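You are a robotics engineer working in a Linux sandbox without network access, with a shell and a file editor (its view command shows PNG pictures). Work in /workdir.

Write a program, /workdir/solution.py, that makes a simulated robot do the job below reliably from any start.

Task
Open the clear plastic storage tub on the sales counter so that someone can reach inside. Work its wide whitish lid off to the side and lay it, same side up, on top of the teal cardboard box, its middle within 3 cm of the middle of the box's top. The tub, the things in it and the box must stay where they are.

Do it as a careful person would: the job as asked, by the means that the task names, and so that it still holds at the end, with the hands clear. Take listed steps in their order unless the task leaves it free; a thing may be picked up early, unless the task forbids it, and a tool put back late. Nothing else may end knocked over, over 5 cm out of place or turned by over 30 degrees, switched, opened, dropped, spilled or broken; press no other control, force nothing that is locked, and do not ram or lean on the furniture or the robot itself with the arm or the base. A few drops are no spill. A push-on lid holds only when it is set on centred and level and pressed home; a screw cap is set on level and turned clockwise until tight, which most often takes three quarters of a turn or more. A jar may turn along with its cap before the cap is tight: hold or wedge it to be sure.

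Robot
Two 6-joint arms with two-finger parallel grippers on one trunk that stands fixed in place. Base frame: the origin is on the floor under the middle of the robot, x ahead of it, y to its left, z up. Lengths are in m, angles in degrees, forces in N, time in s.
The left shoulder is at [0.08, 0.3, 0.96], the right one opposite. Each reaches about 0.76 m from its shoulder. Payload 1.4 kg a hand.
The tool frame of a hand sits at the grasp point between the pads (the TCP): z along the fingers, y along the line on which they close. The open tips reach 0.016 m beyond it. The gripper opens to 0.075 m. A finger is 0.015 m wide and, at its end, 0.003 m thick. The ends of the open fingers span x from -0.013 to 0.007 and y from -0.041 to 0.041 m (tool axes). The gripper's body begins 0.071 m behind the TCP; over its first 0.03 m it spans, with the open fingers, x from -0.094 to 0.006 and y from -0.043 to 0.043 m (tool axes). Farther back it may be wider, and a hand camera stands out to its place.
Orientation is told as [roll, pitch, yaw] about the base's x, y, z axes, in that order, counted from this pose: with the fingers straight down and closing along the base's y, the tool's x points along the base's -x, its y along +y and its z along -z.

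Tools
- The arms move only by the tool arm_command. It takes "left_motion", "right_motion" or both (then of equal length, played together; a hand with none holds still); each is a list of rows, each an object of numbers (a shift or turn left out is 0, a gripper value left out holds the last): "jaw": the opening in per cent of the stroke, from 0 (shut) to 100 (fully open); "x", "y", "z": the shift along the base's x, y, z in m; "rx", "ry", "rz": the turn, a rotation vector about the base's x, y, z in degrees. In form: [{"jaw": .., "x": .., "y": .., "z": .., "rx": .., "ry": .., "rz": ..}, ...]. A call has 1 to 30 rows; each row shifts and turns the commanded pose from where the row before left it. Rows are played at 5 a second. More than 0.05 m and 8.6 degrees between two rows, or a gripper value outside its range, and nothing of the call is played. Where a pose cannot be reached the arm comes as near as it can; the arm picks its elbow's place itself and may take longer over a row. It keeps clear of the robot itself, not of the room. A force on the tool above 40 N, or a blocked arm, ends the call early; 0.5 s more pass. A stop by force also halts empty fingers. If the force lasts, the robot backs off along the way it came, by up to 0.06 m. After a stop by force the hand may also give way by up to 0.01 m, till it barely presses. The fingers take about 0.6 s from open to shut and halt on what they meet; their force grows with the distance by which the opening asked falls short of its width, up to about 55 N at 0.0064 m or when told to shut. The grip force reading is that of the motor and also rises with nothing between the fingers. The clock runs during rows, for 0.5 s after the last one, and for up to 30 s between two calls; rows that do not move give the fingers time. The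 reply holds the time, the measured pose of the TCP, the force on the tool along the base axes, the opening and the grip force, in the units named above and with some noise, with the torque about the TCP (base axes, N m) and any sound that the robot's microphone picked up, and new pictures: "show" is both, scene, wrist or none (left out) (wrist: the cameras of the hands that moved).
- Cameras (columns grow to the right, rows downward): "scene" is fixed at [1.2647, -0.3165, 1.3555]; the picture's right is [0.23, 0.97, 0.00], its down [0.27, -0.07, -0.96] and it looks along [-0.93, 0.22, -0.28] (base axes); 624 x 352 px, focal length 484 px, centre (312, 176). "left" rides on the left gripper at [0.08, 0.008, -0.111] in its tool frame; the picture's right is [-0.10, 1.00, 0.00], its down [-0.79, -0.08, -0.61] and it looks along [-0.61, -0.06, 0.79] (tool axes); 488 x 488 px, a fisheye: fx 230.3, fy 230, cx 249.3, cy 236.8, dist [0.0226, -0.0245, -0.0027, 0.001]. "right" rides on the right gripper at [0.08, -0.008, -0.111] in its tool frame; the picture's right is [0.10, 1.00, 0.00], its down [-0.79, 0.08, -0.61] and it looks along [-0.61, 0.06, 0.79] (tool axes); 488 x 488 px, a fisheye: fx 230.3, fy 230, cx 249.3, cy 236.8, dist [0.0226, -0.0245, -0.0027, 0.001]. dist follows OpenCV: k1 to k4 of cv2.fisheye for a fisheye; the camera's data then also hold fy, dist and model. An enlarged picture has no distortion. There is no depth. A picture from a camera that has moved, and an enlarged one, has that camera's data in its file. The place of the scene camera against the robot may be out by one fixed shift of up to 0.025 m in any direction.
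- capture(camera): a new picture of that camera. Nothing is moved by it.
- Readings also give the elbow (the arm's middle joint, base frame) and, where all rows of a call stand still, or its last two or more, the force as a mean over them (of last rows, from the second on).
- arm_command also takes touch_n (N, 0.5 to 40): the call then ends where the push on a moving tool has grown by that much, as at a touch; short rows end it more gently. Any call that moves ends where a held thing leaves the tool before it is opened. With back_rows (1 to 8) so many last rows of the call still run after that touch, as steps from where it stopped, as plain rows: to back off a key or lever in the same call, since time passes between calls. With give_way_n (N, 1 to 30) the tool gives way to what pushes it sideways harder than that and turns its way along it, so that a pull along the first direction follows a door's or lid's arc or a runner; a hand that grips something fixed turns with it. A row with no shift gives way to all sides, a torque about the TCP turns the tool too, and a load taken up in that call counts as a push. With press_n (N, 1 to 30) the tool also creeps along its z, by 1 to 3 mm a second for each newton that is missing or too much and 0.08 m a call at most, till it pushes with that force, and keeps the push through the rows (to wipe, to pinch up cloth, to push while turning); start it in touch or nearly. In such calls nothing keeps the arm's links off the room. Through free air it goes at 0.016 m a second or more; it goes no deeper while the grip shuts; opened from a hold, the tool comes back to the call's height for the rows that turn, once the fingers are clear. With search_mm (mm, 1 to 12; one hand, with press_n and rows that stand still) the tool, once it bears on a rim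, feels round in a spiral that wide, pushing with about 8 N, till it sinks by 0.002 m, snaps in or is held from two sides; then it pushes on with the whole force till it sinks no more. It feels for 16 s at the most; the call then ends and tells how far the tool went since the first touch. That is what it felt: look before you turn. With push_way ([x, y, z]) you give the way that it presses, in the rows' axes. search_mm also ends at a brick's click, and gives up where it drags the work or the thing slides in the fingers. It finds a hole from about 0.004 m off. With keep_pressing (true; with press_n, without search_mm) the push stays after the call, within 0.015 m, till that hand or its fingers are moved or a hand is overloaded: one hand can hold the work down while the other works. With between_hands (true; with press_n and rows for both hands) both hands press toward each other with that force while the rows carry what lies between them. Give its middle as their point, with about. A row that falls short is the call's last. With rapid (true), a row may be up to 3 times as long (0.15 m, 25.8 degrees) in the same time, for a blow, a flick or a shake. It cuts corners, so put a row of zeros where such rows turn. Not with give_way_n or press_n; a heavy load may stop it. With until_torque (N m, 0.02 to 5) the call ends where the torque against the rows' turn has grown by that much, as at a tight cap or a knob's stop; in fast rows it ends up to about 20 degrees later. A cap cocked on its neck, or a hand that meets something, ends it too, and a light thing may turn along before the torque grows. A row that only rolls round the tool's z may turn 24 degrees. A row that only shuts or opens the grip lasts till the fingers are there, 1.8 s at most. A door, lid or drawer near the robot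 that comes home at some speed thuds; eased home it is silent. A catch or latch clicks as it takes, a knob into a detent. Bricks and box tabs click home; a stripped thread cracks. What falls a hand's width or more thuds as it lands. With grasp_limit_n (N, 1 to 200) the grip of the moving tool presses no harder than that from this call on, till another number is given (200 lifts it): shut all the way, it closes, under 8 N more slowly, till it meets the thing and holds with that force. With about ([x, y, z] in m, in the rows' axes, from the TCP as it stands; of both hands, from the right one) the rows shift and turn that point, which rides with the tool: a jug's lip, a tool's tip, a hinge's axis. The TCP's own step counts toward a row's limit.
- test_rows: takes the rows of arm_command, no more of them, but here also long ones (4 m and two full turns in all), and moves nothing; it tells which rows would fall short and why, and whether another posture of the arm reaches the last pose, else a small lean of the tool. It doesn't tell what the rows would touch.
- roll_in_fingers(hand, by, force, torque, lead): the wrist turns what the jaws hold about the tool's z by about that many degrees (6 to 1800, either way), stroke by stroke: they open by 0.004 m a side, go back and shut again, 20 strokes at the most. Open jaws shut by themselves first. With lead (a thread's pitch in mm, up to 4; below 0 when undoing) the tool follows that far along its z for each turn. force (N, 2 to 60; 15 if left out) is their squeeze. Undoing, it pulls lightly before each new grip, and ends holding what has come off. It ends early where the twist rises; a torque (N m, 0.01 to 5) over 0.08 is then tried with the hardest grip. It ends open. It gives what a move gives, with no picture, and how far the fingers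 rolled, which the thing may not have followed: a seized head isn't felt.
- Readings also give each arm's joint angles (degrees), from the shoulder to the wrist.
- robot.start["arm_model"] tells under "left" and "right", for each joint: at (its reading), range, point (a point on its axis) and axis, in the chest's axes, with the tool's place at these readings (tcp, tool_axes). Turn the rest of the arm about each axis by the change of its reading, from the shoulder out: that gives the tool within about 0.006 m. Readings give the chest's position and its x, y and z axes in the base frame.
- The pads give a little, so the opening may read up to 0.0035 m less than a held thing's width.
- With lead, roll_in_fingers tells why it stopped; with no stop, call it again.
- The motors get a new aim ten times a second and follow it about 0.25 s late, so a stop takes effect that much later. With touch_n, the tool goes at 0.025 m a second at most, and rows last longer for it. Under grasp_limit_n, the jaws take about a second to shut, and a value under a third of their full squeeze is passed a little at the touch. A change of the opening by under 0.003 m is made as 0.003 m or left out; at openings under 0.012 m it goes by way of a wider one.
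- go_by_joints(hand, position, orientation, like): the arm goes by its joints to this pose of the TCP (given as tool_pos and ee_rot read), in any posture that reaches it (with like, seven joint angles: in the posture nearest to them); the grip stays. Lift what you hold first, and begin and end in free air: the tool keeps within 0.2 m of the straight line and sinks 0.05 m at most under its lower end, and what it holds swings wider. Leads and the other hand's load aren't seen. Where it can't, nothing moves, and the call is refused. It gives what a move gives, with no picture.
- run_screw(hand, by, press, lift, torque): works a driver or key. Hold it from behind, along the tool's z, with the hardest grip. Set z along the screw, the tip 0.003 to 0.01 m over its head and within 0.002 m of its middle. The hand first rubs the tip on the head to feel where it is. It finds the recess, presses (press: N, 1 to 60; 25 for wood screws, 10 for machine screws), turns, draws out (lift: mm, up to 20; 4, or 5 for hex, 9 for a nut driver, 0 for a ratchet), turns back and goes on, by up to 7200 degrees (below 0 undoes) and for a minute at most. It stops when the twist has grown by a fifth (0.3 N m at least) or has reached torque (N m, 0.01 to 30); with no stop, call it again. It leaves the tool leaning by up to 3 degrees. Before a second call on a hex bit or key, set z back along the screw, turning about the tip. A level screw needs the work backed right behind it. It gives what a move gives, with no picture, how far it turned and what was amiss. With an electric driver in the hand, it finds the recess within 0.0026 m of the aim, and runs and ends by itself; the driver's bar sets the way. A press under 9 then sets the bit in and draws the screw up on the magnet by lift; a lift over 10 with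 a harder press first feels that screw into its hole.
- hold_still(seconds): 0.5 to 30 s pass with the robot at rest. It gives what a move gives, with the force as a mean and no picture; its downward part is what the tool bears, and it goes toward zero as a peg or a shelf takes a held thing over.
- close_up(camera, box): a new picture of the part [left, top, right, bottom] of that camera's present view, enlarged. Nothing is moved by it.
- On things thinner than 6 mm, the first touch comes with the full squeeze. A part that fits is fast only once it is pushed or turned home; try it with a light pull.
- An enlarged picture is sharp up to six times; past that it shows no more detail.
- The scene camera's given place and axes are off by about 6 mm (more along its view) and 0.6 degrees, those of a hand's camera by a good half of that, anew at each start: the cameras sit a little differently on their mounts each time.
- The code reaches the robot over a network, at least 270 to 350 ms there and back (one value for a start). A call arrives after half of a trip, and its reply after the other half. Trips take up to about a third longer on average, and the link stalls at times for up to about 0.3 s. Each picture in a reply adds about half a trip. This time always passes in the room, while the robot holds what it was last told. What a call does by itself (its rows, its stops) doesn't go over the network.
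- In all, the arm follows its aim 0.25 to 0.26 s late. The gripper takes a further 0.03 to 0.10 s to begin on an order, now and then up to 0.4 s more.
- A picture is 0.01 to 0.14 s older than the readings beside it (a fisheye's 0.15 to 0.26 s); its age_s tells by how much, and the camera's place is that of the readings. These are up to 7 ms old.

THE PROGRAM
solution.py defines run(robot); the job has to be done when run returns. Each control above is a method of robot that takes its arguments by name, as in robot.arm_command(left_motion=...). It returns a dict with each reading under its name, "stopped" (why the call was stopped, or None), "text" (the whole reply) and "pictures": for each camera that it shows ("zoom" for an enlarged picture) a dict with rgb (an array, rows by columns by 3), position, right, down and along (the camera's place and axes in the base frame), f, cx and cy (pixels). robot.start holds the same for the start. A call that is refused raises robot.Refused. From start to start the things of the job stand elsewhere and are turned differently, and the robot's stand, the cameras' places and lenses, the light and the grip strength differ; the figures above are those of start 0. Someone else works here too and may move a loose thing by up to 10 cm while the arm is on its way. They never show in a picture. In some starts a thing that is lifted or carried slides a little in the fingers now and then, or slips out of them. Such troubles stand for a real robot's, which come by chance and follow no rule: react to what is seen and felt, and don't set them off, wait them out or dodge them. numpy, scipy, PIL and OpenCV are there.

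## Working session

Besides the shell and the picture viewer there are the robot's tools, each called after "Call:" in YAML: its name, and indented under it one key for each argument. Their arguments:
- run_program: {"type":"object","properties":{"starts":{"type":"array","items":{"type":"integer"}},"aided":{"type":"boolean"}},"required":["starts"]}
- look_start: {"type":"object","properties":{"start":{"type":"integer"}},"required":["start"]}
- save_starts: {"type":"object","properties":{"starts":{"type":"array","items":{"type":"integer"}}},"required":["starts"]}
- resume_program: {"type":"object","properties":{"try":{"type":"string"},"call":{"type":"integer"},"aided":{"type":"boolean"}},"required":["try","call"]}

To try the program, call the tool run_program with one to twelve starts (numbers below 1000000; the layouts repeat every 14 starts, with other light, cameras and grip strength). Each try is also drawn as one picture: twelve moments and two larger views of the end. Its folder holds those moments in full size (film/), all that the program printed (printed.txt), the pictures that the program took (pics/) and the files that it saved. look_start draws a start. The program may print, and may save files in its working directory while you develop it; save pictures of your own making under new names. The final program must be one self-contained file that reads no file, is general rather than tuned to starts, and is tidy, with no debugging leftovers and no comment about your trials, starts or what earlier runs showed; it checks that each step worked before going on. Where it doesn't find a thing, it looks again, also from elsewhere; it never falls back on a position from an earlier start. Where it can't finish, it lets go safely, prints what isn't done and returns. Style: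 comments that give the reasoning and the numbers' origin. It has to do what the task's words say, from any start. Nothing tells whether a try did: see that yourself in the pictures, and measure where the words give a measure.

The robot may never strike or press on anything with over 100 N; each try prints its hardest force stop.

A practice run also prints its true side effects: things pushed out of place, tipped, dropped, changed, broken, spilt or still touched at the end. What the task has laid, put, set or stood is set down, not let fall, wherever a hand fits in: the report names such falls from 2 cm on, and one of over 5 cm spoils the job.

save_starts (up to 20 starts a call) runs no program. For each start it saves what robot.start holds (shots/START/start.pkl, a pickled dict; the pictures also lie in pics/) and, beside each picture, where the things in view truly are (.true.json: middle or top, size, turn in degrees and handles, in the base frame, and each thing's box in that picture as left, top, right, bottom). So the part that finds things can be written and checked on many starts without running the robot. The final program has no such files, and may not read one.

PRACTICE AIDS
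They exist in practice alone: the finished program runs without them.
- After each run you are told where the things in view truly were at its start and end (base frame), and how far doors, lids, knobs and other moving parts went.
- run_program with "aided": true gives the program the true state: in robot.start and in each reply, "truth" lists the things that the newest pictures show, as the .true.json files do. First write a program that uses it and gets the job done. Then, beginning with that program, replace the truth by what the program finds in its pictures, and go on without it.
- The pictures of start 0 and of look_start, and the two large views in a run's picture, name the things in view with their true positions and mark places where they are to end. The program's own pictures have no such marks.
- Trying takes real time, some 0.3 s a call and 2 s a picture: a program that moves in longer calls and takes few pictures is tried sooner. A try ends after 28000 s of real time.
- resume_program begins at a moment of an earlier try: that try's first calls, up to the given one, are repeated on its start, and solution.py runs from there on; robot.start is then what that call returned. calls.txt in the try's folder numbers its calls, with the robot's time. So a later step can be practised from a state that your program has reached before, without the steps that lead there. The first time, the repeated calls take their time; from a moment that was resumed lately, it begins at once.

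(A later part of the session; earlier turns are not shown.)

```bash
cd /workdir; ls; ls dev; cat dev/build.sh; wc -l dev/part1.py dev/part2.py; cat dev/part1.py
```

```text
dev
pics
runs
shots
solution.py
start0
tab.py
aided1.py
base.py
brief.sh
build.sh
dbg.py
ds.py
e1.py
e2.py
e3.py
e4.py
e5.py
faults.py
final_v4.py
kin.py
main.py
mont.py
part1.py
part1_v1.py
part1_v2.py
part1_v3.py
part1_v4.py
part2.py
part2_v1.py
part2_v2.py
part2_v3.py
part2_v4.py
sc1.py
sc2.py
sc3.py
sumlog.py
t1.py
t10.py
t11.py
t12.py
t13.py
t14.py
t15.py
t16.py
t17.py
t18.py
t19.py
t2.py
t20.py
t21.py
t3.py
t4.py
t5.py
t6.py
t7.py
t8.py
t9.py
vis.py
vis_old.py
wrap.py
#!/bin/bash
# usage: build.sh [extra files...]   (no args = final)
cd /workdir/dev && cat part1.py part2.py > main.py && cat main.py "$@" > ../solution.py && python3 -m py_compile ../solution.py && rm -rf ../__pycache__ && wc -l ../solution.py
  405 dev/part1.py
  679 dev/part2.py
 1084 total
"""Open the storage tub: take its lid off and lay it on the teal box.

The lid is far wider than the jaws and stands out only 3 mm over the tub, so it
cannot be gripped as it lies. Therefore:

1. The left fingertips press on the lid's middle and draw it off to the side,
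   until it overhangs the tub.
2. The right hand, fingers level, takes the overhang by its two faces.
3. It carries the lid over the box, sets it down, lets go and backs away.

Things are found by fitting their known shapes to the edges in a picture. All
places are kept as the scene camera sees them: its own error is then the same
for lid and box and drops out. Each hand learns how its readings differ from
that frame by looking at the lid with its own camera. Before each step the
program looks afresh and picks the step from what it sees, so a thing that was
moved, or a step that failed, is simply dealt with in the next round.

Lengths are in m, angles in degrees.
"""

from collections import namedtuple
from itertools import product

import cv2
import numpy as np
from scipy.spatial.transform import Rotation


class Trouble(Exception):
    """A step did not work out."""


def ask(robot, control, **arguments):
    """Call one of the robot's controls; a refusal is a trouble like any other."""
    try:
        return getattr(robot, control)(**arguments)
    except robot.Refused as refusal:
        raise Trouble(f"{control} was refused ({refusal})") from refusal


# ------------------------------------------------------------------ geometry

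AXES = np.eye(3)
UP = AXES[2]


def norm(vectors):
    return np.linalg.norm(vectors, axis=-1)


def unit(vectors):
    return vectors / (norm(vectors)[..., None] + 1e-12)


def flat(vector):
    return vector * (1, 1, 0)


def turn(rotation_vector):
    return Rotation.from_rotvec(rotation_vector, degrees=True).as_matrix()


def turn_of(matrix):
    return Rotation.from_matrix(matrix).as_rotvec(degrees=True)


def about_up(angle):
    return turn(angle * UP)


def heading(vector):
    return np.degrees(np.arctan2(vector[1], vector[0]))


def wrap(angle):
    return (angle + 180) % 360 - 180


def ramp(value, low, high):
    return np.clip((value - low) / (high - low), 0, 1)


def lattice(reach, step):
    """The points of a grid that goes out from zero by reach[i] along axis i."""
    counts = [int(r / step + 1e-6) for r in reach]
    axes = [np.arange(-n, n + 1) * step for n in counts]
    return np.stack(np.meshgrid(*axes), -1).reshape(-1, len(reach))


class Pose:
    """A place and a rotation; a @ b takes b out of a's frame."""

    def __init__(self, pos, rot=AXES):
        self.pos, self.rot = np.array(pos, float), rot

    def __matmul__(self, other):
        return Pose(self.carry(other.pos), self.rot @ other.rot)

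    def carry(self, points):
        return self.pos + points @ self.rot.T

    def inverse(self):
        return Pose(-self.pos @ self.rot, self.rot.T)

    def moved(self, shift):
        return Pose(self.pos + shift, self.rot)

    @property
    def yaw(self):
        return heading(self.rot[:, 0])

    @property
    def tilt(self):
        return np.degrees(np.arccos(min(1.0, self.rot[2, 2])))


# ---------------------------------------------------------------- the things

# Each thing is a block with rounded edges; these are their measured sizes. sure is the share
# of its edges that a fit must meet. A misplaced lid can still meet two of its four sides; the
# box's colour is its own, and clutter may hide its foot, so less will do there.
Kind = namedtuple("Kind", "name size rounding sure", defaults=(0, 1))
LID = Kind("lid", np.array([0.206, 0.216, 0.011]), 0.004, 0.62)
BOX = Kind("box", np.array([0.110, 0.170, 0.110]), 0.0015, 0.45)
TUB = Kind("tub", np.array([0.200, 0.210, 0.110]), 0.020)
LABEL_HEIGHT = 0.030  # a white label covers the foot of the box's two ends
COUNTER = 0.92  # height of the counter's top
LID_LIFT = (TUB.size[2] + LID.size[2]) / 2  # lid's middle over tub's or box's

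# A block's twelve edges, each as its direction and the normals of its faces.
EDGES = np.array([(AXES[k], i * AXES[k - 2], j * AXES[k - 1])
                  for k, i, j in product(range(3), (-1, 1), (-1, 1))])


class Thing(Pose):
    """A block at a pose; score (0 to 1) tells how well a picture from eye bore it out."""

    def __init__(self, kind, pose, score=0.0, eye=None):
        super().__init__(pose.pos, pose.rot)
        self.kind, self.score, self.eye = kind, score, eye

    def at_height(self, height):
        """Slid along the line of sight to a known height. Its distance, when told only by
        its size in the picture, is out by 1 cm for each pixel in a hundred."""
        ray = self.pos + self.kind.size[2] / 2 * UP - self.eye
        slid = self.moved(ray * (height - self.pos[2]) / ray[2])
        return Thing(self.kind, slid, self.score, self.eye)

    def corners(self):
        return self.carry(np.array(list(product((-0.5, 0.5), repeat=3))) * self.kind.size)

    def hides(self, eye, points):
        """Which points lie behind it, or within 5 mm of that."""
        start, ray = (eye - self.pos) @ self.rot, (points - eye) @ self.rot + 1e-12
        half = self.kind.size / 2 + 0.005
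        a, b = (-half - start) / ray, (half - start) / ray
        enters, leaves = np.minimum(a, b).max(-1), np.maximum(a, b).min(-1)
        return (enters < leaves) & (enters < 1) & (leaves > 0)

    def gap(self, points):
        """Seen from above, its least distance from the points; below 0 inside."""
        out = np.abs((points - self.pos) @ about_up(self.yaw))[..., :2] - self.kind.size[:2] / 2
        return np.min(norm(np.maximum(out, 0)) + np.minimum(out.max(-1), 0))


def tub_under(lid):
    return Thing(TUB, Pose(lid.pos - LID_LIFT * UP, about_up(lid.yaw)))


# -------------------------------------------------------------------- seeing

class View:
    """A picture and its camera; correction moves the camera to where it truly is."""

    def __init__(self, picture, correction=Pose((0, 0, 0))):
        self.rgb = cv2.GaussianBlur(np.asarray(picture["rgb"], np.float32), (0, 0), 0.7)
        self.size = np.array(self.rgb.shape[1::-1])
        self.eye = correction.carry(np.array(picture["position"]))
        self.axes = np.array([picture[k] for k in ("right", "down", "along")]) @ correction.rot.T
        self.focal = np.array([picture["f"], picture.get("fy", picture["f"])])
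        self.middle = np.array([picture["cx"], picture["cy"]]) - 0.5
        self.fisheye = picture["dist"] if picture.get("model") == "fisheye" else None

    def project(self, points):
        p = (points - self.eye) @ self.axes.T
        if self.fisheye is None:
            return p[..., :2] / np.maximum(p[..., 2:], 1e-3) * self.focal + self.middle
        angle = np.minimum(np.arctan2(norm(p[..., :2]), p[..., 2]), 1.5)[..., None]
        radius = angle * np.polyval([*self.fisheye[::-1], 1], angle ** 2)
        return unit(p[..., :2]) * radius * self.focal + self.middle

    def shows(self, pixels):
        inside = ((pixels > 2) & (pixels < self.size - 3)).all(-1)
        if self.fisheye is not None:  # its picture is a disc of about 62 degrees
            inside &= norm(pixels - self.middle) < 1.08 * self.focal[0]
        return inside

    def hidden(self, points, things):
        return np.any([np.zeros(points.shape[:-1], bool)]
                      + [thing.hides(self.eye, points) for thing in things], axis=0)

    def pixels_per_m(self, points):
        return self.focal[0] / norm(points - self.eye)

    def colour(self, pixels):
        row = np.asarray(pixels, np.float32).reshape(-1, 2)
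        sheet = np.resize(row, (len(row) // 1024 + 1, 1024, 2))  # remap limits a side's length
        rgb = cv2.remap(self.rgb, sheet, None, cv2.INTER_LINEAR, borderMode=cv2.BORDER_REPLICATE)
        return rgb.reshape(-1, 3)[:len(row)].reshape(*pixels.shape[:-1], 3)

    def outward(self, points, directions, middles):
        """In the picture, the direction across each edge and away from the thing's middle."""
        pixels = self.project(points)
        across = unit(self.project(points + 0.002 * directions) - pixels)[:, ::-1] * (-1, 1)
        return across * np.sign((across * (pixels - self.project(middles))).sum(1) + 1e-9)[:, None]


def white(rgb):
    """The weakest channel: high on lid and tub, low on the brown counter, last to saturate."""
    return rgb.min(-1)


def teal(rgb):
    """0 to 1 by the lead of green over red, which holds in shade as in full light and is
    below 0 on wood and in warm light. The bounds on blue keep out pure greens and blues."""
    r, g, b = np.moveaxis(rgb, -1, 0)
    return ramp((g - r) / (g + r + 12), 0.04, 0.14) * (0.5 * g < b) * (b < 1.25 * g + 4)


def edge_points(kind, spacing):
    """Points on the axes of the rounded edges that show well, and their edges' numbers."""
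    half = kind.size / 2 - kind.rounding
    points, numbers = [], []
    for number, (along, a, b) in enumerate(EDGES):
        middle, length = (a + b) * half, 2 * half @ along
        # The lid's underside fades into the tub, and the tub's clear rim hardly shows.
        if kind is LID and middle[2] < 0 or kind is TUB and middle[2] > 0:
            continue
        # The lid's short upright corners tell its distance, so they count as 4 cm of edge.
        count = int(max(length, 0.04) / spacing)
        for share in (np.arange(count) + 0.5) / count - 0.5:
            point = middle + 0.94 * share * length * along
            if kind is BOX and not along[1]:  # on its ends the teal stops at the label
                point[2] = max(point[2], LABEL_HEIGHT - half[2])
            points.append(point)
            numbers.append(number)
    return np.array(points), np.array(numbers)


def sight(kind, points, numbers, eye):
    """For an eye in the thing's frame: which edge points are on the outline, which on a
    crease between two faces in view, and where on the rounding each of them shows."""
    along, a, b = np.moveaxis(EDGES[numbers], 1, 0)
    ray = eye[..., None, :] - points
    on_a, on_b = (ray * a).sum(-1), (ray * b).sum(-1)
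    outline = (on_a > 0) != (on_b > 0)
    crease = (on_a > 0) & (on_b > 0) & ((kind is BOX) | (kind is LID) & (along[:, 2] == 0))
    grazed = np.abs(on_b)[..., None] * a + np.abs(on_a)[..., None] * b
    normals = unit(np.where(crease[..., None], a + b, grazed))
    return outline, crease, points + kind.rounding * normals


def standing_out(view, kind, places, rot, others):
    """For each place, how well the thing would stand out from what is around it (up to 1)."""
    points, numbers = edge_points(kind, 0.03)
    outline, crease, shown = sight(kind, points, numbers, (view.eye - places) @ rot)
    place, point = np.nonzero(outline | crease & (kind is LID))
    spots = places[place] + shown[place, point] @ rot.T
    pixels = view.project(spots)
    step = view.outward(spots, EDGES[numbers[point], 0] @ rot.T, places[place])
    step *= 0.007 * view.pixels_per_m(spots)[:, None]  # just over half a step of the grid
    inner, outer = view.colour(pixels - step), view.colour(pixels + step)
    if kind is BOX:
        contrast = teal(inner) - teal(outer)
    else:
        contrast = np.clip(4 * (white(inner) - white(outer)) / (white(inner) + 20), -1, 1)
    contrast[view.hidden(spots, others) | ~view.shows(pixels)] = 0.3  # neither for nor against
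    counts = np.maximum(np.bincount(place, minlength=len(places)), 1)
    return np.bincount(place, contrast, len(places)) / counts


def coloured_right(view, kind, places, others):
    """Whether the thing's top, at each of the places, would have its colour."""
    # Nine spots near enough to the middle to lie on the top however the thing is turned.
    top = np.c_[0.28 * kind.size[0] * lattice((1, 1), 1), np.full(9, kind.size[2] / 2)]
    spots = places[:, None] + top
    pixels = view.project(spots)
    rgb = view.colour(pixels)
    if kind is BOX:
        right = teal(rgb) > 0.5
    elif kind is LID:  # bright, pale and even
        shade = white(rgb)
        usual = np.median(shade, axis=1, keepdims=True)
        right = (shade > 70) & (shade > 0.55 * rgb.max(-1)) & (np.abs(shade - usual) < 0.2 * usual)
    else:
        right = True
    return ((right | view.hidden(spots, others)).mean(1) > 0.7) & view.shows(pixels[:, 4])


def edge_strength(view, kind, lines, across, crease):
    """How much each pixel on the lines (run from inside outward) looks like the thing's edge.
    across is half an edge's blur, in pixels. 1 or more is a clear edge."""
    along = unit(across)[..., ::-1] * (-1.5, 1.5)

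    def beside(steps):
        return np.mean([view.colour(lines + steps * across + k * along) for k in (-1, 0, 1)], 0)

    inner, outer = beside(-1), beside(1)
    if kind is BOX:
        within, beyond = teal(beside(-3)), teal(beside(3))
        step = norm(inner - outer) / 30  # 30 levels of 255 are well over the cameras' grain
        return step * np.where(crease, 2 * within * beyond, within - beyond)
    top = np.maximum.accumulate(white(beside(-6)), axis=1) + 1
    drop = 10 * (white(inner) - white(outer)) / (top + 20)  # a tenth darker is a clear edge
    # On a near edge the lid darkens in stages; only the first, off its top, is wanted.
    return drop * np.where(crease, ramp(white(inner) / top, 0.78, 0.93), 1)


def fit(view, guess, expected, spread, others):
    """Pull a guess onto the edges in the picture, by least squares in ever narrower bands."""
    kind = expected.kind
    points, numbers = edge_points(kind, 0.008)
    # Unknowns: shift and turn from the expected pose, and for each of the lid's near edges
    # the height at which its shading sets in (it varies with the light, by about 1.2 mm).
    state = np.r_[guess.pos - expected.pos, turn_of(guess.rot @ expected.rot.T), np.zeros(12)]
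    prior = np.r_[spread.x, spread.y, spread.z, spread.tilt, spread.tilt, spread.yaw,
                  np.full(12, 0.0012)] ** -2.0
    steps = np.linspace(-1, 1, 41)
    # The widest band is a step of the search grid. It opens twice, since sides that were
    # out of its reach at first come within it once the others have been met.
    for band in np.array([12, 9, 7, 5, 12, 9, 7, 5, 4, 3, 3]) / 1000:
        pose = Pose(expected.pos + state[:3], turn(state[3:6]) @ expected.rot)
        outline, crease, shown = sight(kind, points, numbers, pose.inverse().carry(view.eye))
        used = outline | crease
        shaded = np.eye(12)[numbers[used]] * (crease[used, None] & (kind is LID))
        spots = pose.carry(shown[used]) + np.outer(shaded @ state[6:], UP)
        pixels, scale = view.project(spots), view.pixels_per_m(spots)
        across = view.outward(spots, EDGES[numbers[used], 0] @ pose.rot.T, pose.pos)
        seen = view.shows(pixels) & ~view.hidden(spots, others)

        # Across each edge, take the strongest peak, near ones first.
        span = np.maximum(band * scale, 2.0)
        lines = pixels[:, None] + np.outer(span, steps)[..., None] * across[:, None]
        grain = np.maximum(1, scale / 1000)  # an edge is as sharp as a pixel or a millimetre
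        blur = 0.8 * grain[:, None] * across
        strength = edge_strength(view, kind, lines, blur[:, None], crease[used, None])
        peaks = strength[:, 1:-1]
        peaks = peaks * (peaks >= np.maximum(strength[:, :-2], strength[:, 2:]))
        best = np.argmax(peaks * np.exp(-0.8 * steps[1:-1] ** 2), axis=1)
        trust = np.clip(peaks[np.arange(len(best)), best], 0, 1) * seen
        miss = span * steps[best + 1]

        moves = [*AXES, *(np.radians(np.cross(axis, spots - pose.pos)) for axis in AXES)]
        slopes = np.transpose([((view.project(spots + 1e-4 * move) - pixels) * across).sum(1) * 1e4
                               for move in moves])
        slopes = np.c_[slopes, shaded * slopes[:, 2:3]]
        change = np.zeros(len(state))
        for share in (0.6, 0.4, 0.3, 0.25):  # points that disagree with the rest fade out
            weight = trust / (1 + ((miss - slopes @ change) / (share * span)) ** 2) ** 2
            change = np.linalg.solve(slopes.T @ (weight[:, None] * slopes) + np.diag(prior),
                                     slopes.T @ (weight * miss) - prior * state)
        state += change

    # The share of the edges in view that were met, less a little for an unlikely pose.
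    # With under 40 % of them in view it is marked down: one corner proves nothing.
    met = (trust > 0.2) * np.exp(-0.5 * ((miss - slopes @ change) / grain) ** 2)
    score = met.sum() / max(seen.sum(), 0.4 * len(seen), 1)
    score -= 0.03 * np.log1p(prior @ state ** 2 / 4)
    pose = Pose(expected.pos + state[:3], turn(state[3:6]) @ expected.rot)
    return Thing(kind, pose, score, view.eye)


# How far a thing may be from where it is expected (standard deviations).
Spread = namedtuple("Spread", "x y z tilt yaw")


def locate(view, expected, spread, others=()):
    """The likely poses of a thing, the best first. others may stand in front of it."""
    kind = expected.kind
    # A grid of 12 mm and 7 degrees at most brings every edge within the fit's widest band.
    step = 0.008 if max(spread[:3]) < 0.015 else 0.012
    places = expected.pos + lattice(3 * np.array(spread[:3]), step)
    places = places[coloured_right(view, kind, places, others)]
    guesses = [expected]
    if len(places):
        rots = [turn([*tilt, 0]) @ about_up(yaw) @ expected.rot
                for tilt in lattice([2 * spread.tilt] * 2, 5)
                for yaw in lattice([min(2.5 * spread.yaw, 90)], 7)[:, 0]]
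        contrast = np.array([standing_out(view, kind, places, rot, others) for rot in rots])
        ranks = np.argsort(-contrast, axis=None)[:3000]
        spots, turns = places[ranks % len(places)], ranks // len(places)
        # Some guesses far apart, against look-alikes; then some close by, against false edges.
        apart = np.array([[norm(turn_of(a @ b.T)) for b in rots] for a in rots])
        chosen = [0]
        for distance, angle in [(3.5 * step, 20)] * 5 + [(1.2 * step, 6)] * 8:
            alike = norm(spots[:, None] - spots[chosen]) < distance
            alike &= apart[turns][:, turns[chosen]] < angle
            chosen += list(np.nonzero(~alike.any(1))[0][:1])
        guesses += [Pose(spots[k], rots[turns[k]]) for k in chosen]
    things = [fit(view, guess, expected, spread, others) for guess in guesses]
    # One side of the best may still have caught on a false edge: jog it each way.
    best = max(things, key=lambda thing: thing.score)
    things += [fit(view, best.moved(0.014 * way), expected, spread, others)
               for way in (*AXES, *-AXES)]
    return sorted(things, key=lambda thing: -thing.score)
```

```bash
cd /workdir; cat dev/part2.py | head -520
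```

```text
# ---------------------------------------------------------------------- arms

def hand_rot(yaw, dip, roll):
    """Fingers towards yaw and dip below the level. At roll 0 the camera is on top;
    at roll 90 it is on the left and the fingers close up and down."""
    return about_up(yaw) @ turn([0, dip - 90, 0]) @ np.diag([-1.0, 1, -1]) @ about_up(roll)


# Where the hands wait, well over everything on the counter and out of each other's way.
# From its place the left camera has tub and box in the half of its view that the hand leaves free.
WAITING = {"left": Pose((0.38, 0.37, 1.28), hand_rot(-20, 25, 0)),
           "right": Pose((0.30, -0.40, 1.16), hand_rot(-10, 50, 20))}


class Chain:
    """An arm's kinematics, in the frame of its readings."""

    def __init__(self, start, hand):
        model = start["arm_model"][hand]
        chest = Pose(start["chest position"], np.transpose(start["chest axes"]))
        self.real = norm(np.array(model["axis"])) > 0.5  # one of the seven readings is no joint
        self.at = np.array(model["at"])[self.real]
        self.limits = np.array(model["range"])[self.real] + (3, -3)  # the soft joints overshoot
        self.points = chest.carry(np.array(model["point"])[self.real])
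        self.axes = unit(np.array(model["axis"])[self.real] @ chest.rot.T)
        tool_rot = Rotation.from_matrix(np.transpose(model["tool_axes"])).as_matrix()
        self.tool = chest @ Pose(model["tcp"], tool_rot)

    def forward(self, joints):
        """The tool's pose, and a point on each joint's axis and its direction."""
        link, points, axes = Pose((0, 0, 0)), [], []
        turns = turn(self.axes * (joints - self.at)[:, None])
        for point, axis, rot in zip(self.points, self.axes, turns):
            points.append(link.carry(point))
            axes.append(link.rot @ axis)
            link = link @ Pose(point - rot @ point, rot)
        return link @ self.tool, np.array(points), np.array(axes)

    def solve(self, goal):
        """The joint angles for a pose, elbow up and not near stretched; None if there are none.
        Damped least squares, in which a turn counts as its arc at a hand's length of 0.2 m."""
        joints = np.array([heading(goal.pos - self.points[0]), 25, 100, 0, 90, 0])
        for _ in range(50):
            tool, points, axes = self.forward(joints)
            error = np.r_[goal.pos - tool.pos, 0.2 * np.radians(turn_of(goal.rot @ tool.rot.T))]
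            if norm(error) < 0.0005:
                return joints if joints[2] > 30 else None
            slopes = np.vstack([np.cross(axes, tool.pos - points).T, 0.2 * axes.T])
            change = np.linalg.solve(slopes.T @ slopes + 1e-4 * np.eye(6), slopes.T @ error)
            change = np.degrees(change)
            change *= min(1, 25 / np.abs(change).max())
            change = np.clip(joints + change, *self.limits.T) - joints
            if norm(change) < 0.02:  # stuck at a joint's end
                break
            joints = joints + change
        return None


class Arm:
    """An arm, moved in the scene camera's frame."""

    def __init__(self, robot, hand):
        self.robot, self.hand = robot, hand
        self.chain = Chain(robot.start, hand)
        # From readings to the scene camera's frame. Over the counter these change by
        # only some 4 mm and 1.5 degrees, so one look near the lid will do.
        self.offset, self.twist = np.zeros(3), AXES
        # How far the hand has stayed behind its orders. The joints give about 0.17 N/mm,
        # so this tells a touch far better than the force, which friction swamps.
        self.lag = np.zeros(3)
        self.take_in(robot.start)

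    def take_in(self, reply):
        rot = Rotation.from_euler("xyz", reply[self.hand + "_ee_rot"], degrees=True).as_matrix()
        self.read = Pose(reply[self.hand + "_tool_pos"], rot @ np.diag([-1.0, 1, -1]))
        self.joints = np.array(reply[self.hand + "_joint angles"])[self.chain.real]
        self.opening = reply[self.hand + "_finger_gap"]

    @property
    def pose(self):
        return Pose(self.read.pos + self.offset, self.twist @ self.read.rot)

    def as_read(self, pose):
        return Pose(pose.pos - self.offset, self.twist.T @ pose.rot)

    def correct(self, error):
        """Learn that the hand is truly at error @ pose."""
        true = error @ self.pose
        self.offset, self.twist = true.pos - self.read.pos, true.rot @ self.read.rot.T

    def reaches(self, *poses):
        return all(self.chain.solve(self.as_read(pose)) is not None for pose in poses)

    def view(self):
        picture = ask(self.robot, "capture", camera=self.hand)["pictures"][self.hand]
        return View(picture, self.pose @ self.read.inverse())

    def play(self, steps, **jaw):
        """Play rows of shift and turn, of which a call takes 30."""
        for first in range(0, len(steps), 30):
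            part, before = np.array(steps[first:first + 30]), self.read.pos
            rows = [dict(zip(("x", "y", "z", "rx", "ry", "rz"), step), **jaw)
                    for step in part.tolist()]
            reply = ask(self.robot, "arm_command", **{self.hand + "_motion": rows})
            self.take_in(reply)
            self.lag += part[:, :3].sum(0) - (self.read.pos - before)
            if reply["stopped"]:
                raise Trouble(f"the {self.hand} arm was stopped ({reply['stopped']})")

    def set_jaw(self, per_cent):
        self.play(np.zeros((1, 6)), jaw=per_cent)

    def shift(self, shift, spin=(0, 0, 0), pace=0.02):
        """Move straight, by pace and 4 degrees a row at the most."""
        rows = int(np.ceil(max(1, norm(shift) / pace, norm(np.array(spin)) / 4)))
        self.play([np.r_[shift, spin] / rows] * rows)

    def line(self, goal, pace=0.02):
        self.shift(goal.pos - self.pose.pos, turn_of(goal.rot @ self.pose.rot.T), pace)

    def settle(self, goal, within=0.004, pace=0.02):
        """Go straight to a pose, then make up for what sag and friction have left."""
        for _ in range(4):
            self.line(goal, pace)
            miss = norm(goal.pos - self.pose.pos)
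            if miss < within and norm(turn_of(goal.rot @ self.pose.rot.T)) < 1.5:
                return
        if miss > within + 0.012:  # more than the joints' own slack: something is in the way
            raise Trouble(f"the {self.hand} hand does not get to its place")

    def swing(self, read_goal, **jaw):
        """A long move, straight in the joints' angles, so that no row is out of reach."""
        goal = self.chain.solve(read_goal)
        if goal is None:
            raise Trouble(f"a place is out of the {self.hand} arm's reach")
        for count in range(2, 90):
            way = [self.chain.forward(q)[0] for q in np.linspace(self.joints, goal, count)]
            steps = np.array([np.r_[b.pos - a.pos, turn_of(b.rot @ a.rot.T)]
                              for a, b in zip(way, way[1:])])
            # A row may shift by 0.05 m and turn by 8.6 degrees.
            if norm(steps[:, :3]).max() < 0.04 and norm(steps[:, 3:]).max() < 8:
                break
        self.play(steps, **jaw)

    def stand_by(self):
        if norm(WAITING[self.hand].pos - self.read.pos) > 0.04:
            self.swing(WAITING[self.hand])

    def hover(self, goal, jaw):
        """Go to a pose high over the counter; from low down, by way of the waiting place."""
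        if self.read.pos[2] < WAITING["right"].pos[2] - 0.07:
            self.stand_by()
        self.swing(self.as_read(goal), jaw=jaw)


# ------------------------------------------------------------------ planning

def border(corners):
    """Points 12 mm apart round a polygon."""
    corners = np.array(corners, float)
    return np.vstack([np.linspace(a, b, int(norm(b - a) / 0.012) + 1, endpoint=False)
                      for a, b in zip(corners, np.roll(corners, -1, 0))])


# The level hand seen from above, in tool axes: a finger, which widens to one side,
# and the body with camera and wrist. Both reach below the tops of tub and box.
TIP = 0.016  # the fingertips lie this far beyond the tool's point
FINGER = border([(-0.013, 0, TIP), (0.007, 0, TIP), (0, 0, -0.071), (-0.075, 0, -0.071)])
BODY = border([(-0.094, 0, -0.071), (0.006, 0, -0.071), (0.105, 0, -0.085),
               (0.105, 0, -0.21), (0, 0, -0.28), (-0.094, 0, -0.28)])
HAND = np.vstack([FINGER, BODY])
FINGERS = Kind("fingers", np.array([0.06, 0.05, 0.12]))  # a block round them, as they hide the lid
FINGERS_ON_TOOL = Pose((-0.015, 0, -0.04))
LID_RIM = border(np.array([(1, 1, 0), (1, -1, 0), (-1, -1, 0), (-1, 1, 0)]) * LID.size / 2)

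GRIP_DEPTH = 0.036  # this much of the pads bears the lid's weight with only a slight droop
OVERHANG = 0.058  # leaves the lower tip 2 cm off the tub, and the lid's middle 4 cm inside the rim
CARRY_HEIGHT = 0.065  # the hand's body, 43 mm deep, then passes 2 cm over tub and box
LEAST_GAP = 0.008  # how well the place of an aligned hand is known
EASY_YAW = 25  # the right wrist has most room when the fingers point about this way


def tightness(gap, wanted):
    """The cost of a gap that is less than wanted: 1 for 1 cm."""
    return (max(0, wanted - gap) / 0.01) ** 2


def backed_off(hand, lid):
    """The hand drawn straight back until it is 3 cm clear of the lid."""
    for way in np.arange(0.05, 0.15, 0.005):
        back = hand.moved(-way * unit(flat(hand.rot[:, 2])))
        if lid.gap(back.carry(HAND)) > 0.03:
            break
    return back


def workable(arm, hand, lid):
    return arm.reaches(hand, hand.moved(CARRY_HEIGHT * UP), backed_off(hand, lid))


def choose_set_down(arm, grip, box, tub, yaw_now):
    """Cost and pose of the lid on the box, for a hand at grip in the lid's frame.
    The lid may be turned at will, and shifted by 8 mm of the 30 allowed, to gain room."""
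    options = []
    for yaw in range(-45, 96, 5):
        rot = about_up(yaw - heading(grip.rot[:, 2]))
        for way in (np.zeros(3), box.pos - tub.pos, rot @ grip.pos):
            lid = Thing(LID, Pose(box.pos + LID_LIFT * UP + 0.008 * unit(flat(way)), rot))
            hand = (lid @ grip).carry(HAND)
            cost = (2 * tightness(box.gap(hand), 0.025) + tightness(tub.gap(hand), 0.03)
                    + tightness(tub.gap(lid.carry(LID_RIM)), 0.02) + 0.3 * way.any()
                    + ((yaw - yaw_now) / 60) ** 2 + ((yaw - EASY_YAW) / 60) ** 2)
            if min(box.gap(hand), tub.gap(hand)) > LEAST_GAP:
                options.append((cost, lid))
    options.sort(key=lambda option: option[0])
    return next((option for option in options if workable(arm, option[1] @ grip, option[1])), None)


def choose_grasp(arm, lid, box, tub):
    """The hand's pose on the lid that leaves most room, here and at the box; None if none fits.
    It may take any side, anywhere along it, at a slant, within the right wrist's range."""
    level = Pose(lid.pos, about_up(lid.yaw))
    options = []
    for side, share, slant in product(range(4), np.linspace(-1, 1, 9), range(-30, 41, 10)):
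        deep, wide = np.roll(LID.size[:2], side) / 2 - GRIP_DEPTH
        tip = about_up(lid.yaw + 90 * side) @ (-deep, share * wide, 0)
        yaw = wrap(lid.yaw + 90 * side + slant)
        if not -35 < yaw < 90:
            continue
        rot = hand_rot(yaw, 0, 90)
        hand = Pose(lid.pos + tip - TIP * rot[:, 2], rot)
        lever = abs(tip @ rot[:, 0])  # weight to one side of the narrow fingers twists them
        gaps = tub.gap(hand.carry(HAND)), box.gap(hand.carry(HAND)), lid.gap(hand.carry(BODY))
        if lever < 0.075 and min(gaps) > LEAST_GAP:
            cost = sum(map(tightness, gaps, (0.018, 0.035, 0.02)))
            options.append((cost + (lever / 0.06) ** 2 + ((yaw - EASY_YAW) / 40) ** 2, hand, yaw))
    best, least = None, np.inf
    for cost, hand, yaw in sorted(options, key=lambda option: option[0])[:30]:
        if cost < least and workable(arm, hand, lid):
            set_down = choose_set_down(arm, level.inverse() @ hand, box, tub, yaw)
            if set_down and cost + set_down[0] < least:
                best, least = hand, cost + set_down[0]
    return best


# At dips of 38 to 44 degrees the fingertips have little hold on a flat top, however hard they
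# press. The press flattens the hand by 4 degrees, so these dips keep well to either side.
STEEP_DIPS = [58, 56, 54, 52]
SHALLOW_DIPS = [35]


def tips_at(arm, spot, yaw, dips):
    """The hand with its fingertips at a spot, at the first of the dips that the arm can take."""
    for dip in dips:
        rot = hand_rot(yaw, dip, 90)
        if arm.reaches(hand := Pose(spot - TIP * rot[:, 2], rot)):
            return hand
    raise Trouble(f"the lid is out of the {arm.hand} arm's reach")


def choose_slide(arm, lid, box, tub):
    """Where the lid is to be slid: square to the tub, so that two rims bear it all the way,
    and if that will do towards the robot, where the right hand comes from."""
    towards_robot = unit(flat(arm.chain.points[0] - tub.pos)) - AXES[0]
    for way in sorted((about_up(tub.yaw + 90 * side)[:, 0] for side in range(4)),
                      key=lambda way: -way @ towards_robot):
        slid = Thing(LID, Pose(flat(tub.pos) + OVERHANG * way + lid.pos[2] * UP, about_up(lid.yaw)))
        if box.gap(slid.carry(LID_RIM)) > 0.005 and choose_grasp(arm, slid, box, tub):
            return slid.pos
    raise Trouble("there is no side from which the right hand could take the lid")


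# ------------------------------------------------------------------- the job

# At the first look: anywhere in the arms' reach, standing on the counter, any way round.
# The scene camera's place may be 3 cm out, and its axes 0.6 degrees.
FIRST_GUESS = Pose((0.55, 0, COUNTER + BOX.size[2] / 2))
ANYWHERE = Spread(0.085, 0.19, 0.015, 0.6, 60)
RESTING = Spread(0.012, 0.012, 0.0025, 0.6, 4)  # seen before, so its height is known
MOVED = Spread(0.045, 0.045, 0.0025, 0.6, 15)  # someone may shift it by 10 cm
HELD = Spread(0.008, 0.008, 0.008, 3, 3)  # known from the arm's readings
SLID = Spread(0.02, 0.02, 0.012, 5, 10)  # it has slid in the fingers
BY_HAND = Spread(0.02, 0.02, 0.02, 4, 4)  # seen by a hand whose readings are out
FROM_AFAR = Spread(0.02, 0.02, 0.012, 1.2, 4)  # seen across the counter by an aligned hand
SHIFTED = 0.015  # two looks at a thing that stands still differ by less

# Whence the hands look at the lid: this far back and up from it, with this dip.
LEFT_VIEWS = [(0.06, 0.12, 50), (0.10, 0.14, 50), (0.16, 0.16, 50), (0.12, 0.13, 32)]
RIGHT_VIEWS = [(0.04, 0.16, 10), (0, 0.17, 20), (0.05, 0.14, 0), (0.10, 0.12, 0)]

PRESS = 0.022  # lag for about 4 N, twice the lid's weight: the pads then take it along
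ALLOWED = 0.03  # from the task
GOOD_ENOUGH = 0.02  # leaves 1 cm for the error of seeing; any farther off, the lid is laid again
ROUNDS = 10  # three are needed when nothing goes wrong


def surest(things):
    return things[0] if things[0].score > things[0].kind.sure else None


class Job:
    def __init__(self, robot):
        self.robot = robot
        self.left, self.right = Arm(robot, "left"), Arm(robot, "right")
        self.lid = self.box = self.tub = None
        self.tub_from_lid = None  # where the tub was in the lid's frame at the last look
        self.box_height = None  # known exactly once the lid has lain on the box
        self.grip = None  # while the lid is held: the right hand in the lid's frame
        self.skids = 0  # how often the fingertips have skidded over the lid
        self.scene = View(robot.start["pictures"]["scene"])

    # -- looking

    def new_scene(self):
        self.scene = View(ask(self.robot, "capture", camera="scene")["pictures"]["scene"])
        return self.scene

    def others(self, kind, view):
        """What may hide a thing of this kind."""
        things = [thing for thing in (self.lid, self.box) if thing and thing.kind is not kind]
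        if self.tub and kind is BOX:
            things.append(self.tub)
        if view.fisheye is None:
            for arm in (self.left, self.right):
                things.append(Thing(FINGERS, arm.pose @ FINGERS_ON_TOOL))
        return things

    def candidates(self, view, expected, spread):
        others = self.others(expected.kind, view)
        things = locate(view, expected, spread, others)
        if spread.y >= ANYWHERE.y and expected.kind is LID:
            # A white cloth on the counter can look just like it, but has no tub under it.
            things.sort(key=lambda lid: -lid.score - 0.5 * standing_out(
                view, TUB, tub_under(lid).pos[None], lid.rot, [lid, *others])[0])
        if expected.kind is BOX and self.box_height:
            things = [box.at_height(self.box_height) for box in things]
        return things

    def look_closely(self, expected, spread):
        """The thing in an enlarged picture of where it is expected, or None."""
        pixels = self.scene.project(expected.corners())
        low = np.maximum(pixels.min(0) - 30, 0)  # 30 pixels are about 5 cm
        high = np.minimum(pixels.max(0) + 30, self.scene.size)
        if (high - low).min() < 40:  # it is out of the picture
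            return None
        reply = ask(self.robot, "close_up", camera="scene", box=[int(v) for v in (*low, *high)])
        return surest(self.candidates(View(reply["pictures"]["zoom"]), expected, spread))

    def still_there(self, thing):
        """The thing seen anew if it is where it was, else None."""
        seen = self.look_closely(thing, RESTING)
        return seen if seen and norm(seen.pos - thing.pos) < SHIFTED else None

    def look_widely(self, expected, spread):
        """The thing from the whole scene picture, then enlarged, or None."""
        rough = self.candidates(self.new_scene(), expected, spread)[0]
        if rough.score < rough.kind.sure - 0.15:  # the coarse picture earns a lower score
            return None
        # The yaw stays free: only the enlarged picture tells the lid's length from its width.
        return self.look_closely(rough, spread._replace(x=0.014, y=0.014, z=min(spread.z, 0.014)))

    def look_from_above(self, expected, spread):
        """The thing as the left camera sees it from its waiting place, or None."""
        self.left.stand_by()
        view, doubt = self.left.view(), BY_HAND
        known = self.box if expected.kind is LID else self.lid
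        if known and self.align(self.left, known, view, known.kind.sure) > known.kind.sure:
            view, doubt = self.left.view(), FROM_AFAR
        return surest(self.candidates(view, expected, Spread(*np.maximum(spread, doubt))))

    def search(self, expected, spread):
        for look in (self.look_widely, self.look_from_above):
            thing = look(expected, spread)
            if thing and not self.floats(thing):
                return thing
        raise Trouble(f"the {expected.kind.name} is not to be seen")

    def floats(self, thing):
        """A lid with neither tub nor box under it is a look-alike. The margin is for a lid
        that was slid by 6 cm on a tub that has since been moved by 10."""
        if thing.kind is not LID or self.tub is None:
            return False
        return min(self.tub.gap(thing.pos), self.box.gap(thing.pos)) > 0.07

    def look_at_box(self):
        seen = self.still_there(self.box)
        if self.off_middle() > 0.06:  # the lid then leaves a side of it in plain view
            self.box = seen or self.search(self.box, MOVED)
        elif not seen:
            # The lid may hide most of it. Then only a plain sight elsewhere shows a move.
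            elsewhere = self.look_widely(self.box, MOVED)
            if elsewhere and elsewhere.score > BOX.sure + 0.15:
                self.box = elsewhere

    def look_at_tub(self):
        """The clear tub shows too faintly to be measured as well as its lid was. So it is
        taken to be where it was, or to have gone with the lid, unless it plainly is not."""
        view = self.new_scene()
        others = self.others(TUB, view)

        def best_near(pose, reach, step):
            places = pose.pos + lattice((reach, reach, 0), step)
            contrast = standing_out(view, TUB, places, pose.rot, others)
            return contrast.max(), Pose(places[contrast.argmax()], pose.rot)

        # Each account of where it is must show better than the one before, of at most 1.
        options = [(best_near(self.tub, 0.006, 0.006)[0], self.tub)]
        if self.tub_from_lid:
            along = self.lid @ self.tub_from_lid
            options.append((best_near(along, 0.006, 0.006)[0] - 0.1, along))
        for yaw in range(-30, 31, 10):
            turned = Pose(self.tub.pos, about_up(self.tub.yaw + yaw))
            contrast, pose = best_near(turned, 3 * MOVED.x, 0.008)
            options.append((contrast - 0.25, pose))
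        self.tub = Thing(TUB, max(options, key=lambda option: option[0])[1])

    def look_around(self):
        if self.tub is None:
            self.box = self.search(Thing(BOX, FIRST_GUESS), ANYWHERE)
            self.lid = self.search(Thing(LID, FIRST_GUESS.moved(LID_LIFT * UP)), ANYWHERE)
            self.tub = tub_under(self.lid)
        else:
            self.lid = self.still_there(self.lid) or self.search(self.lid, MOVED)
            self.look_at_box()
            self.look_at_tub()
        self.tub_from_lid = self.lid.inverse() @ self.tub if self.lid_on_tub() else None
        if self.box.gap(self.lid.pos) < 0:
            # One lies on the other, which takes the errors of both distances out of their offset.
            self.box_height = self.lid.pos[2] - LID_LIFT
            self.box = self.box.at_height(self.box_height)

    def confirm_lid(self):
        if not self.still_there(self.lid):
            raise Trouble("the lid is no longer where it was")

    def confirm_box(self):
        was = self.box
        self.look_at_box()
        if norm(self.box.pos - was.pos) > SHIFTED:
            raise Trouble("the box is no longer where it was")

    def align(self, arm, thing, view, to_beat):
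        """Correct an arm by where its camera sees a known thing, if the fit beats a score."""
        seen = locate(view, thing, BY_HAND, self.others(thing.kind, view))[0]
        if seen.score > to_beat:
            arm.correct(thing @ seen.inverse())
        return max(seen.score, to_beat)

    def align_near(self, arm, spot, yaw, views, jaw):
        """Look at the lid from one place after the other until the fit leaves no doubt:
        glare on the tub's wall can pass for more lid, but not from everywhere."""
        places = [Pose(spot + about_up(yaw) @ (-back, 0, height), hand_rot(yaw, dip, 90))
                  for back, height, dip in views]
        best = LID.sure
        for place in filter(arm.reaches, places):
            arm.hover(place, jaw)
            view = arm.view()
            self.confirm_lid()
            best = self.align(arm, self.lid, view, best)
            if best > 0.83:  # more than three sides of the four
                break
        if best == LID.sure:
            raise Trouble(f"the {arm.hand} camera does not see the lid")

    def off_middle(self):
        return norm(flat(self.lid.pos - self.box.pos))

    def lid_on_tub(self):
        return self.tub.gap(self.lid.pos) < 0

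    # -- sliding the lid

    def slide_lid(self):
        arm, goal = self.left, choose_slide(self.right, self.lid, self.box, self.tub)
        if norm(goal - self.lid.pos) < 0.005:
            raise Trouble("sliding the lid brings nothing")
        way = unit(goal - self.lid.pos)
        yaw = heading(self.lid.pos - arm.chain.points[0])
        self.align_near(arm, self.lid.pos, yaw, LEFT_VIEWS, jaw=0)

        # A little off the middle on the leading side: there the rims always bear the push.
        spot = self.lid.pos + 0.008 * way + LID.size[2] / 2 * UP
        change_dip = self.skids % 2  # after a skid, the other part of the fingertips is tried
        touch = tips_at(arm, spot, yaw, SHALLOW_DIPS if change_dip else STEEP_DIPS + SHALLOW_DIPS)
        dips = range(round(touch.tilt) - 90, 25, -2)  # higher up, the wrist cannot bend down as far
        arm.settle(tips_at(arm, spot + 0.045 * UP, yaw, dips), within=0.006)
        self.confirm_lid()
        arm.line(tips_at(arm, spot + 0.015 * UP, yaw, dips), pace=0.01)
        arm.line(touch.moved(0.008 * UP), pace=0.01)
        arm.lag[:] = 0
        try:
            self.press_down(touch, ahead=about_up(yaw)[:, 0])
            self.draw_lid(goal, way)
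        finally:
            # Taking back just the lag lets the fingers come off without pushing the lid on.
            arm.shift(0.01 * UP - arm.lag, pace=0.01)
            arm.shift(0.05 * UP)

    def press_down(self, touch, ahead):
        """Order the hand down until it lags by as much as makes the wanted push."""
        arm = self.left
        press = PRESS + 0.004 * min(self.skids, 4)  # 0.7 N more after each skid
        while -arm.lag[2] < press - 0.003:
            if arm.pose.pos[2] < touch.pos[2] - 0.025:
                raise Trouble("the left fingers find no lid")
            # Under load the arm straightens and its tip would creep ahead; the slant undoes that.
            depth = min(0.012, press + arm.lag[2])
            arm.shift(-depth * (UP + 0.375 * ahead), pace=0.005)

    def draw_lid(self, goal, way):
        """The soft arm falls short of each pull, so look and pull again."""
        arm = self.left
        for _ in range(4):
            rest = flat(goal - self.lid.pos)
            if rest @ way < 0.005:
                return
            tip = arm.pose.carry(TIP * AXES[2])
            if self.tub.gap(tip + rest) > -0.018:  # pressing beyond the rim would tip the lid
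```

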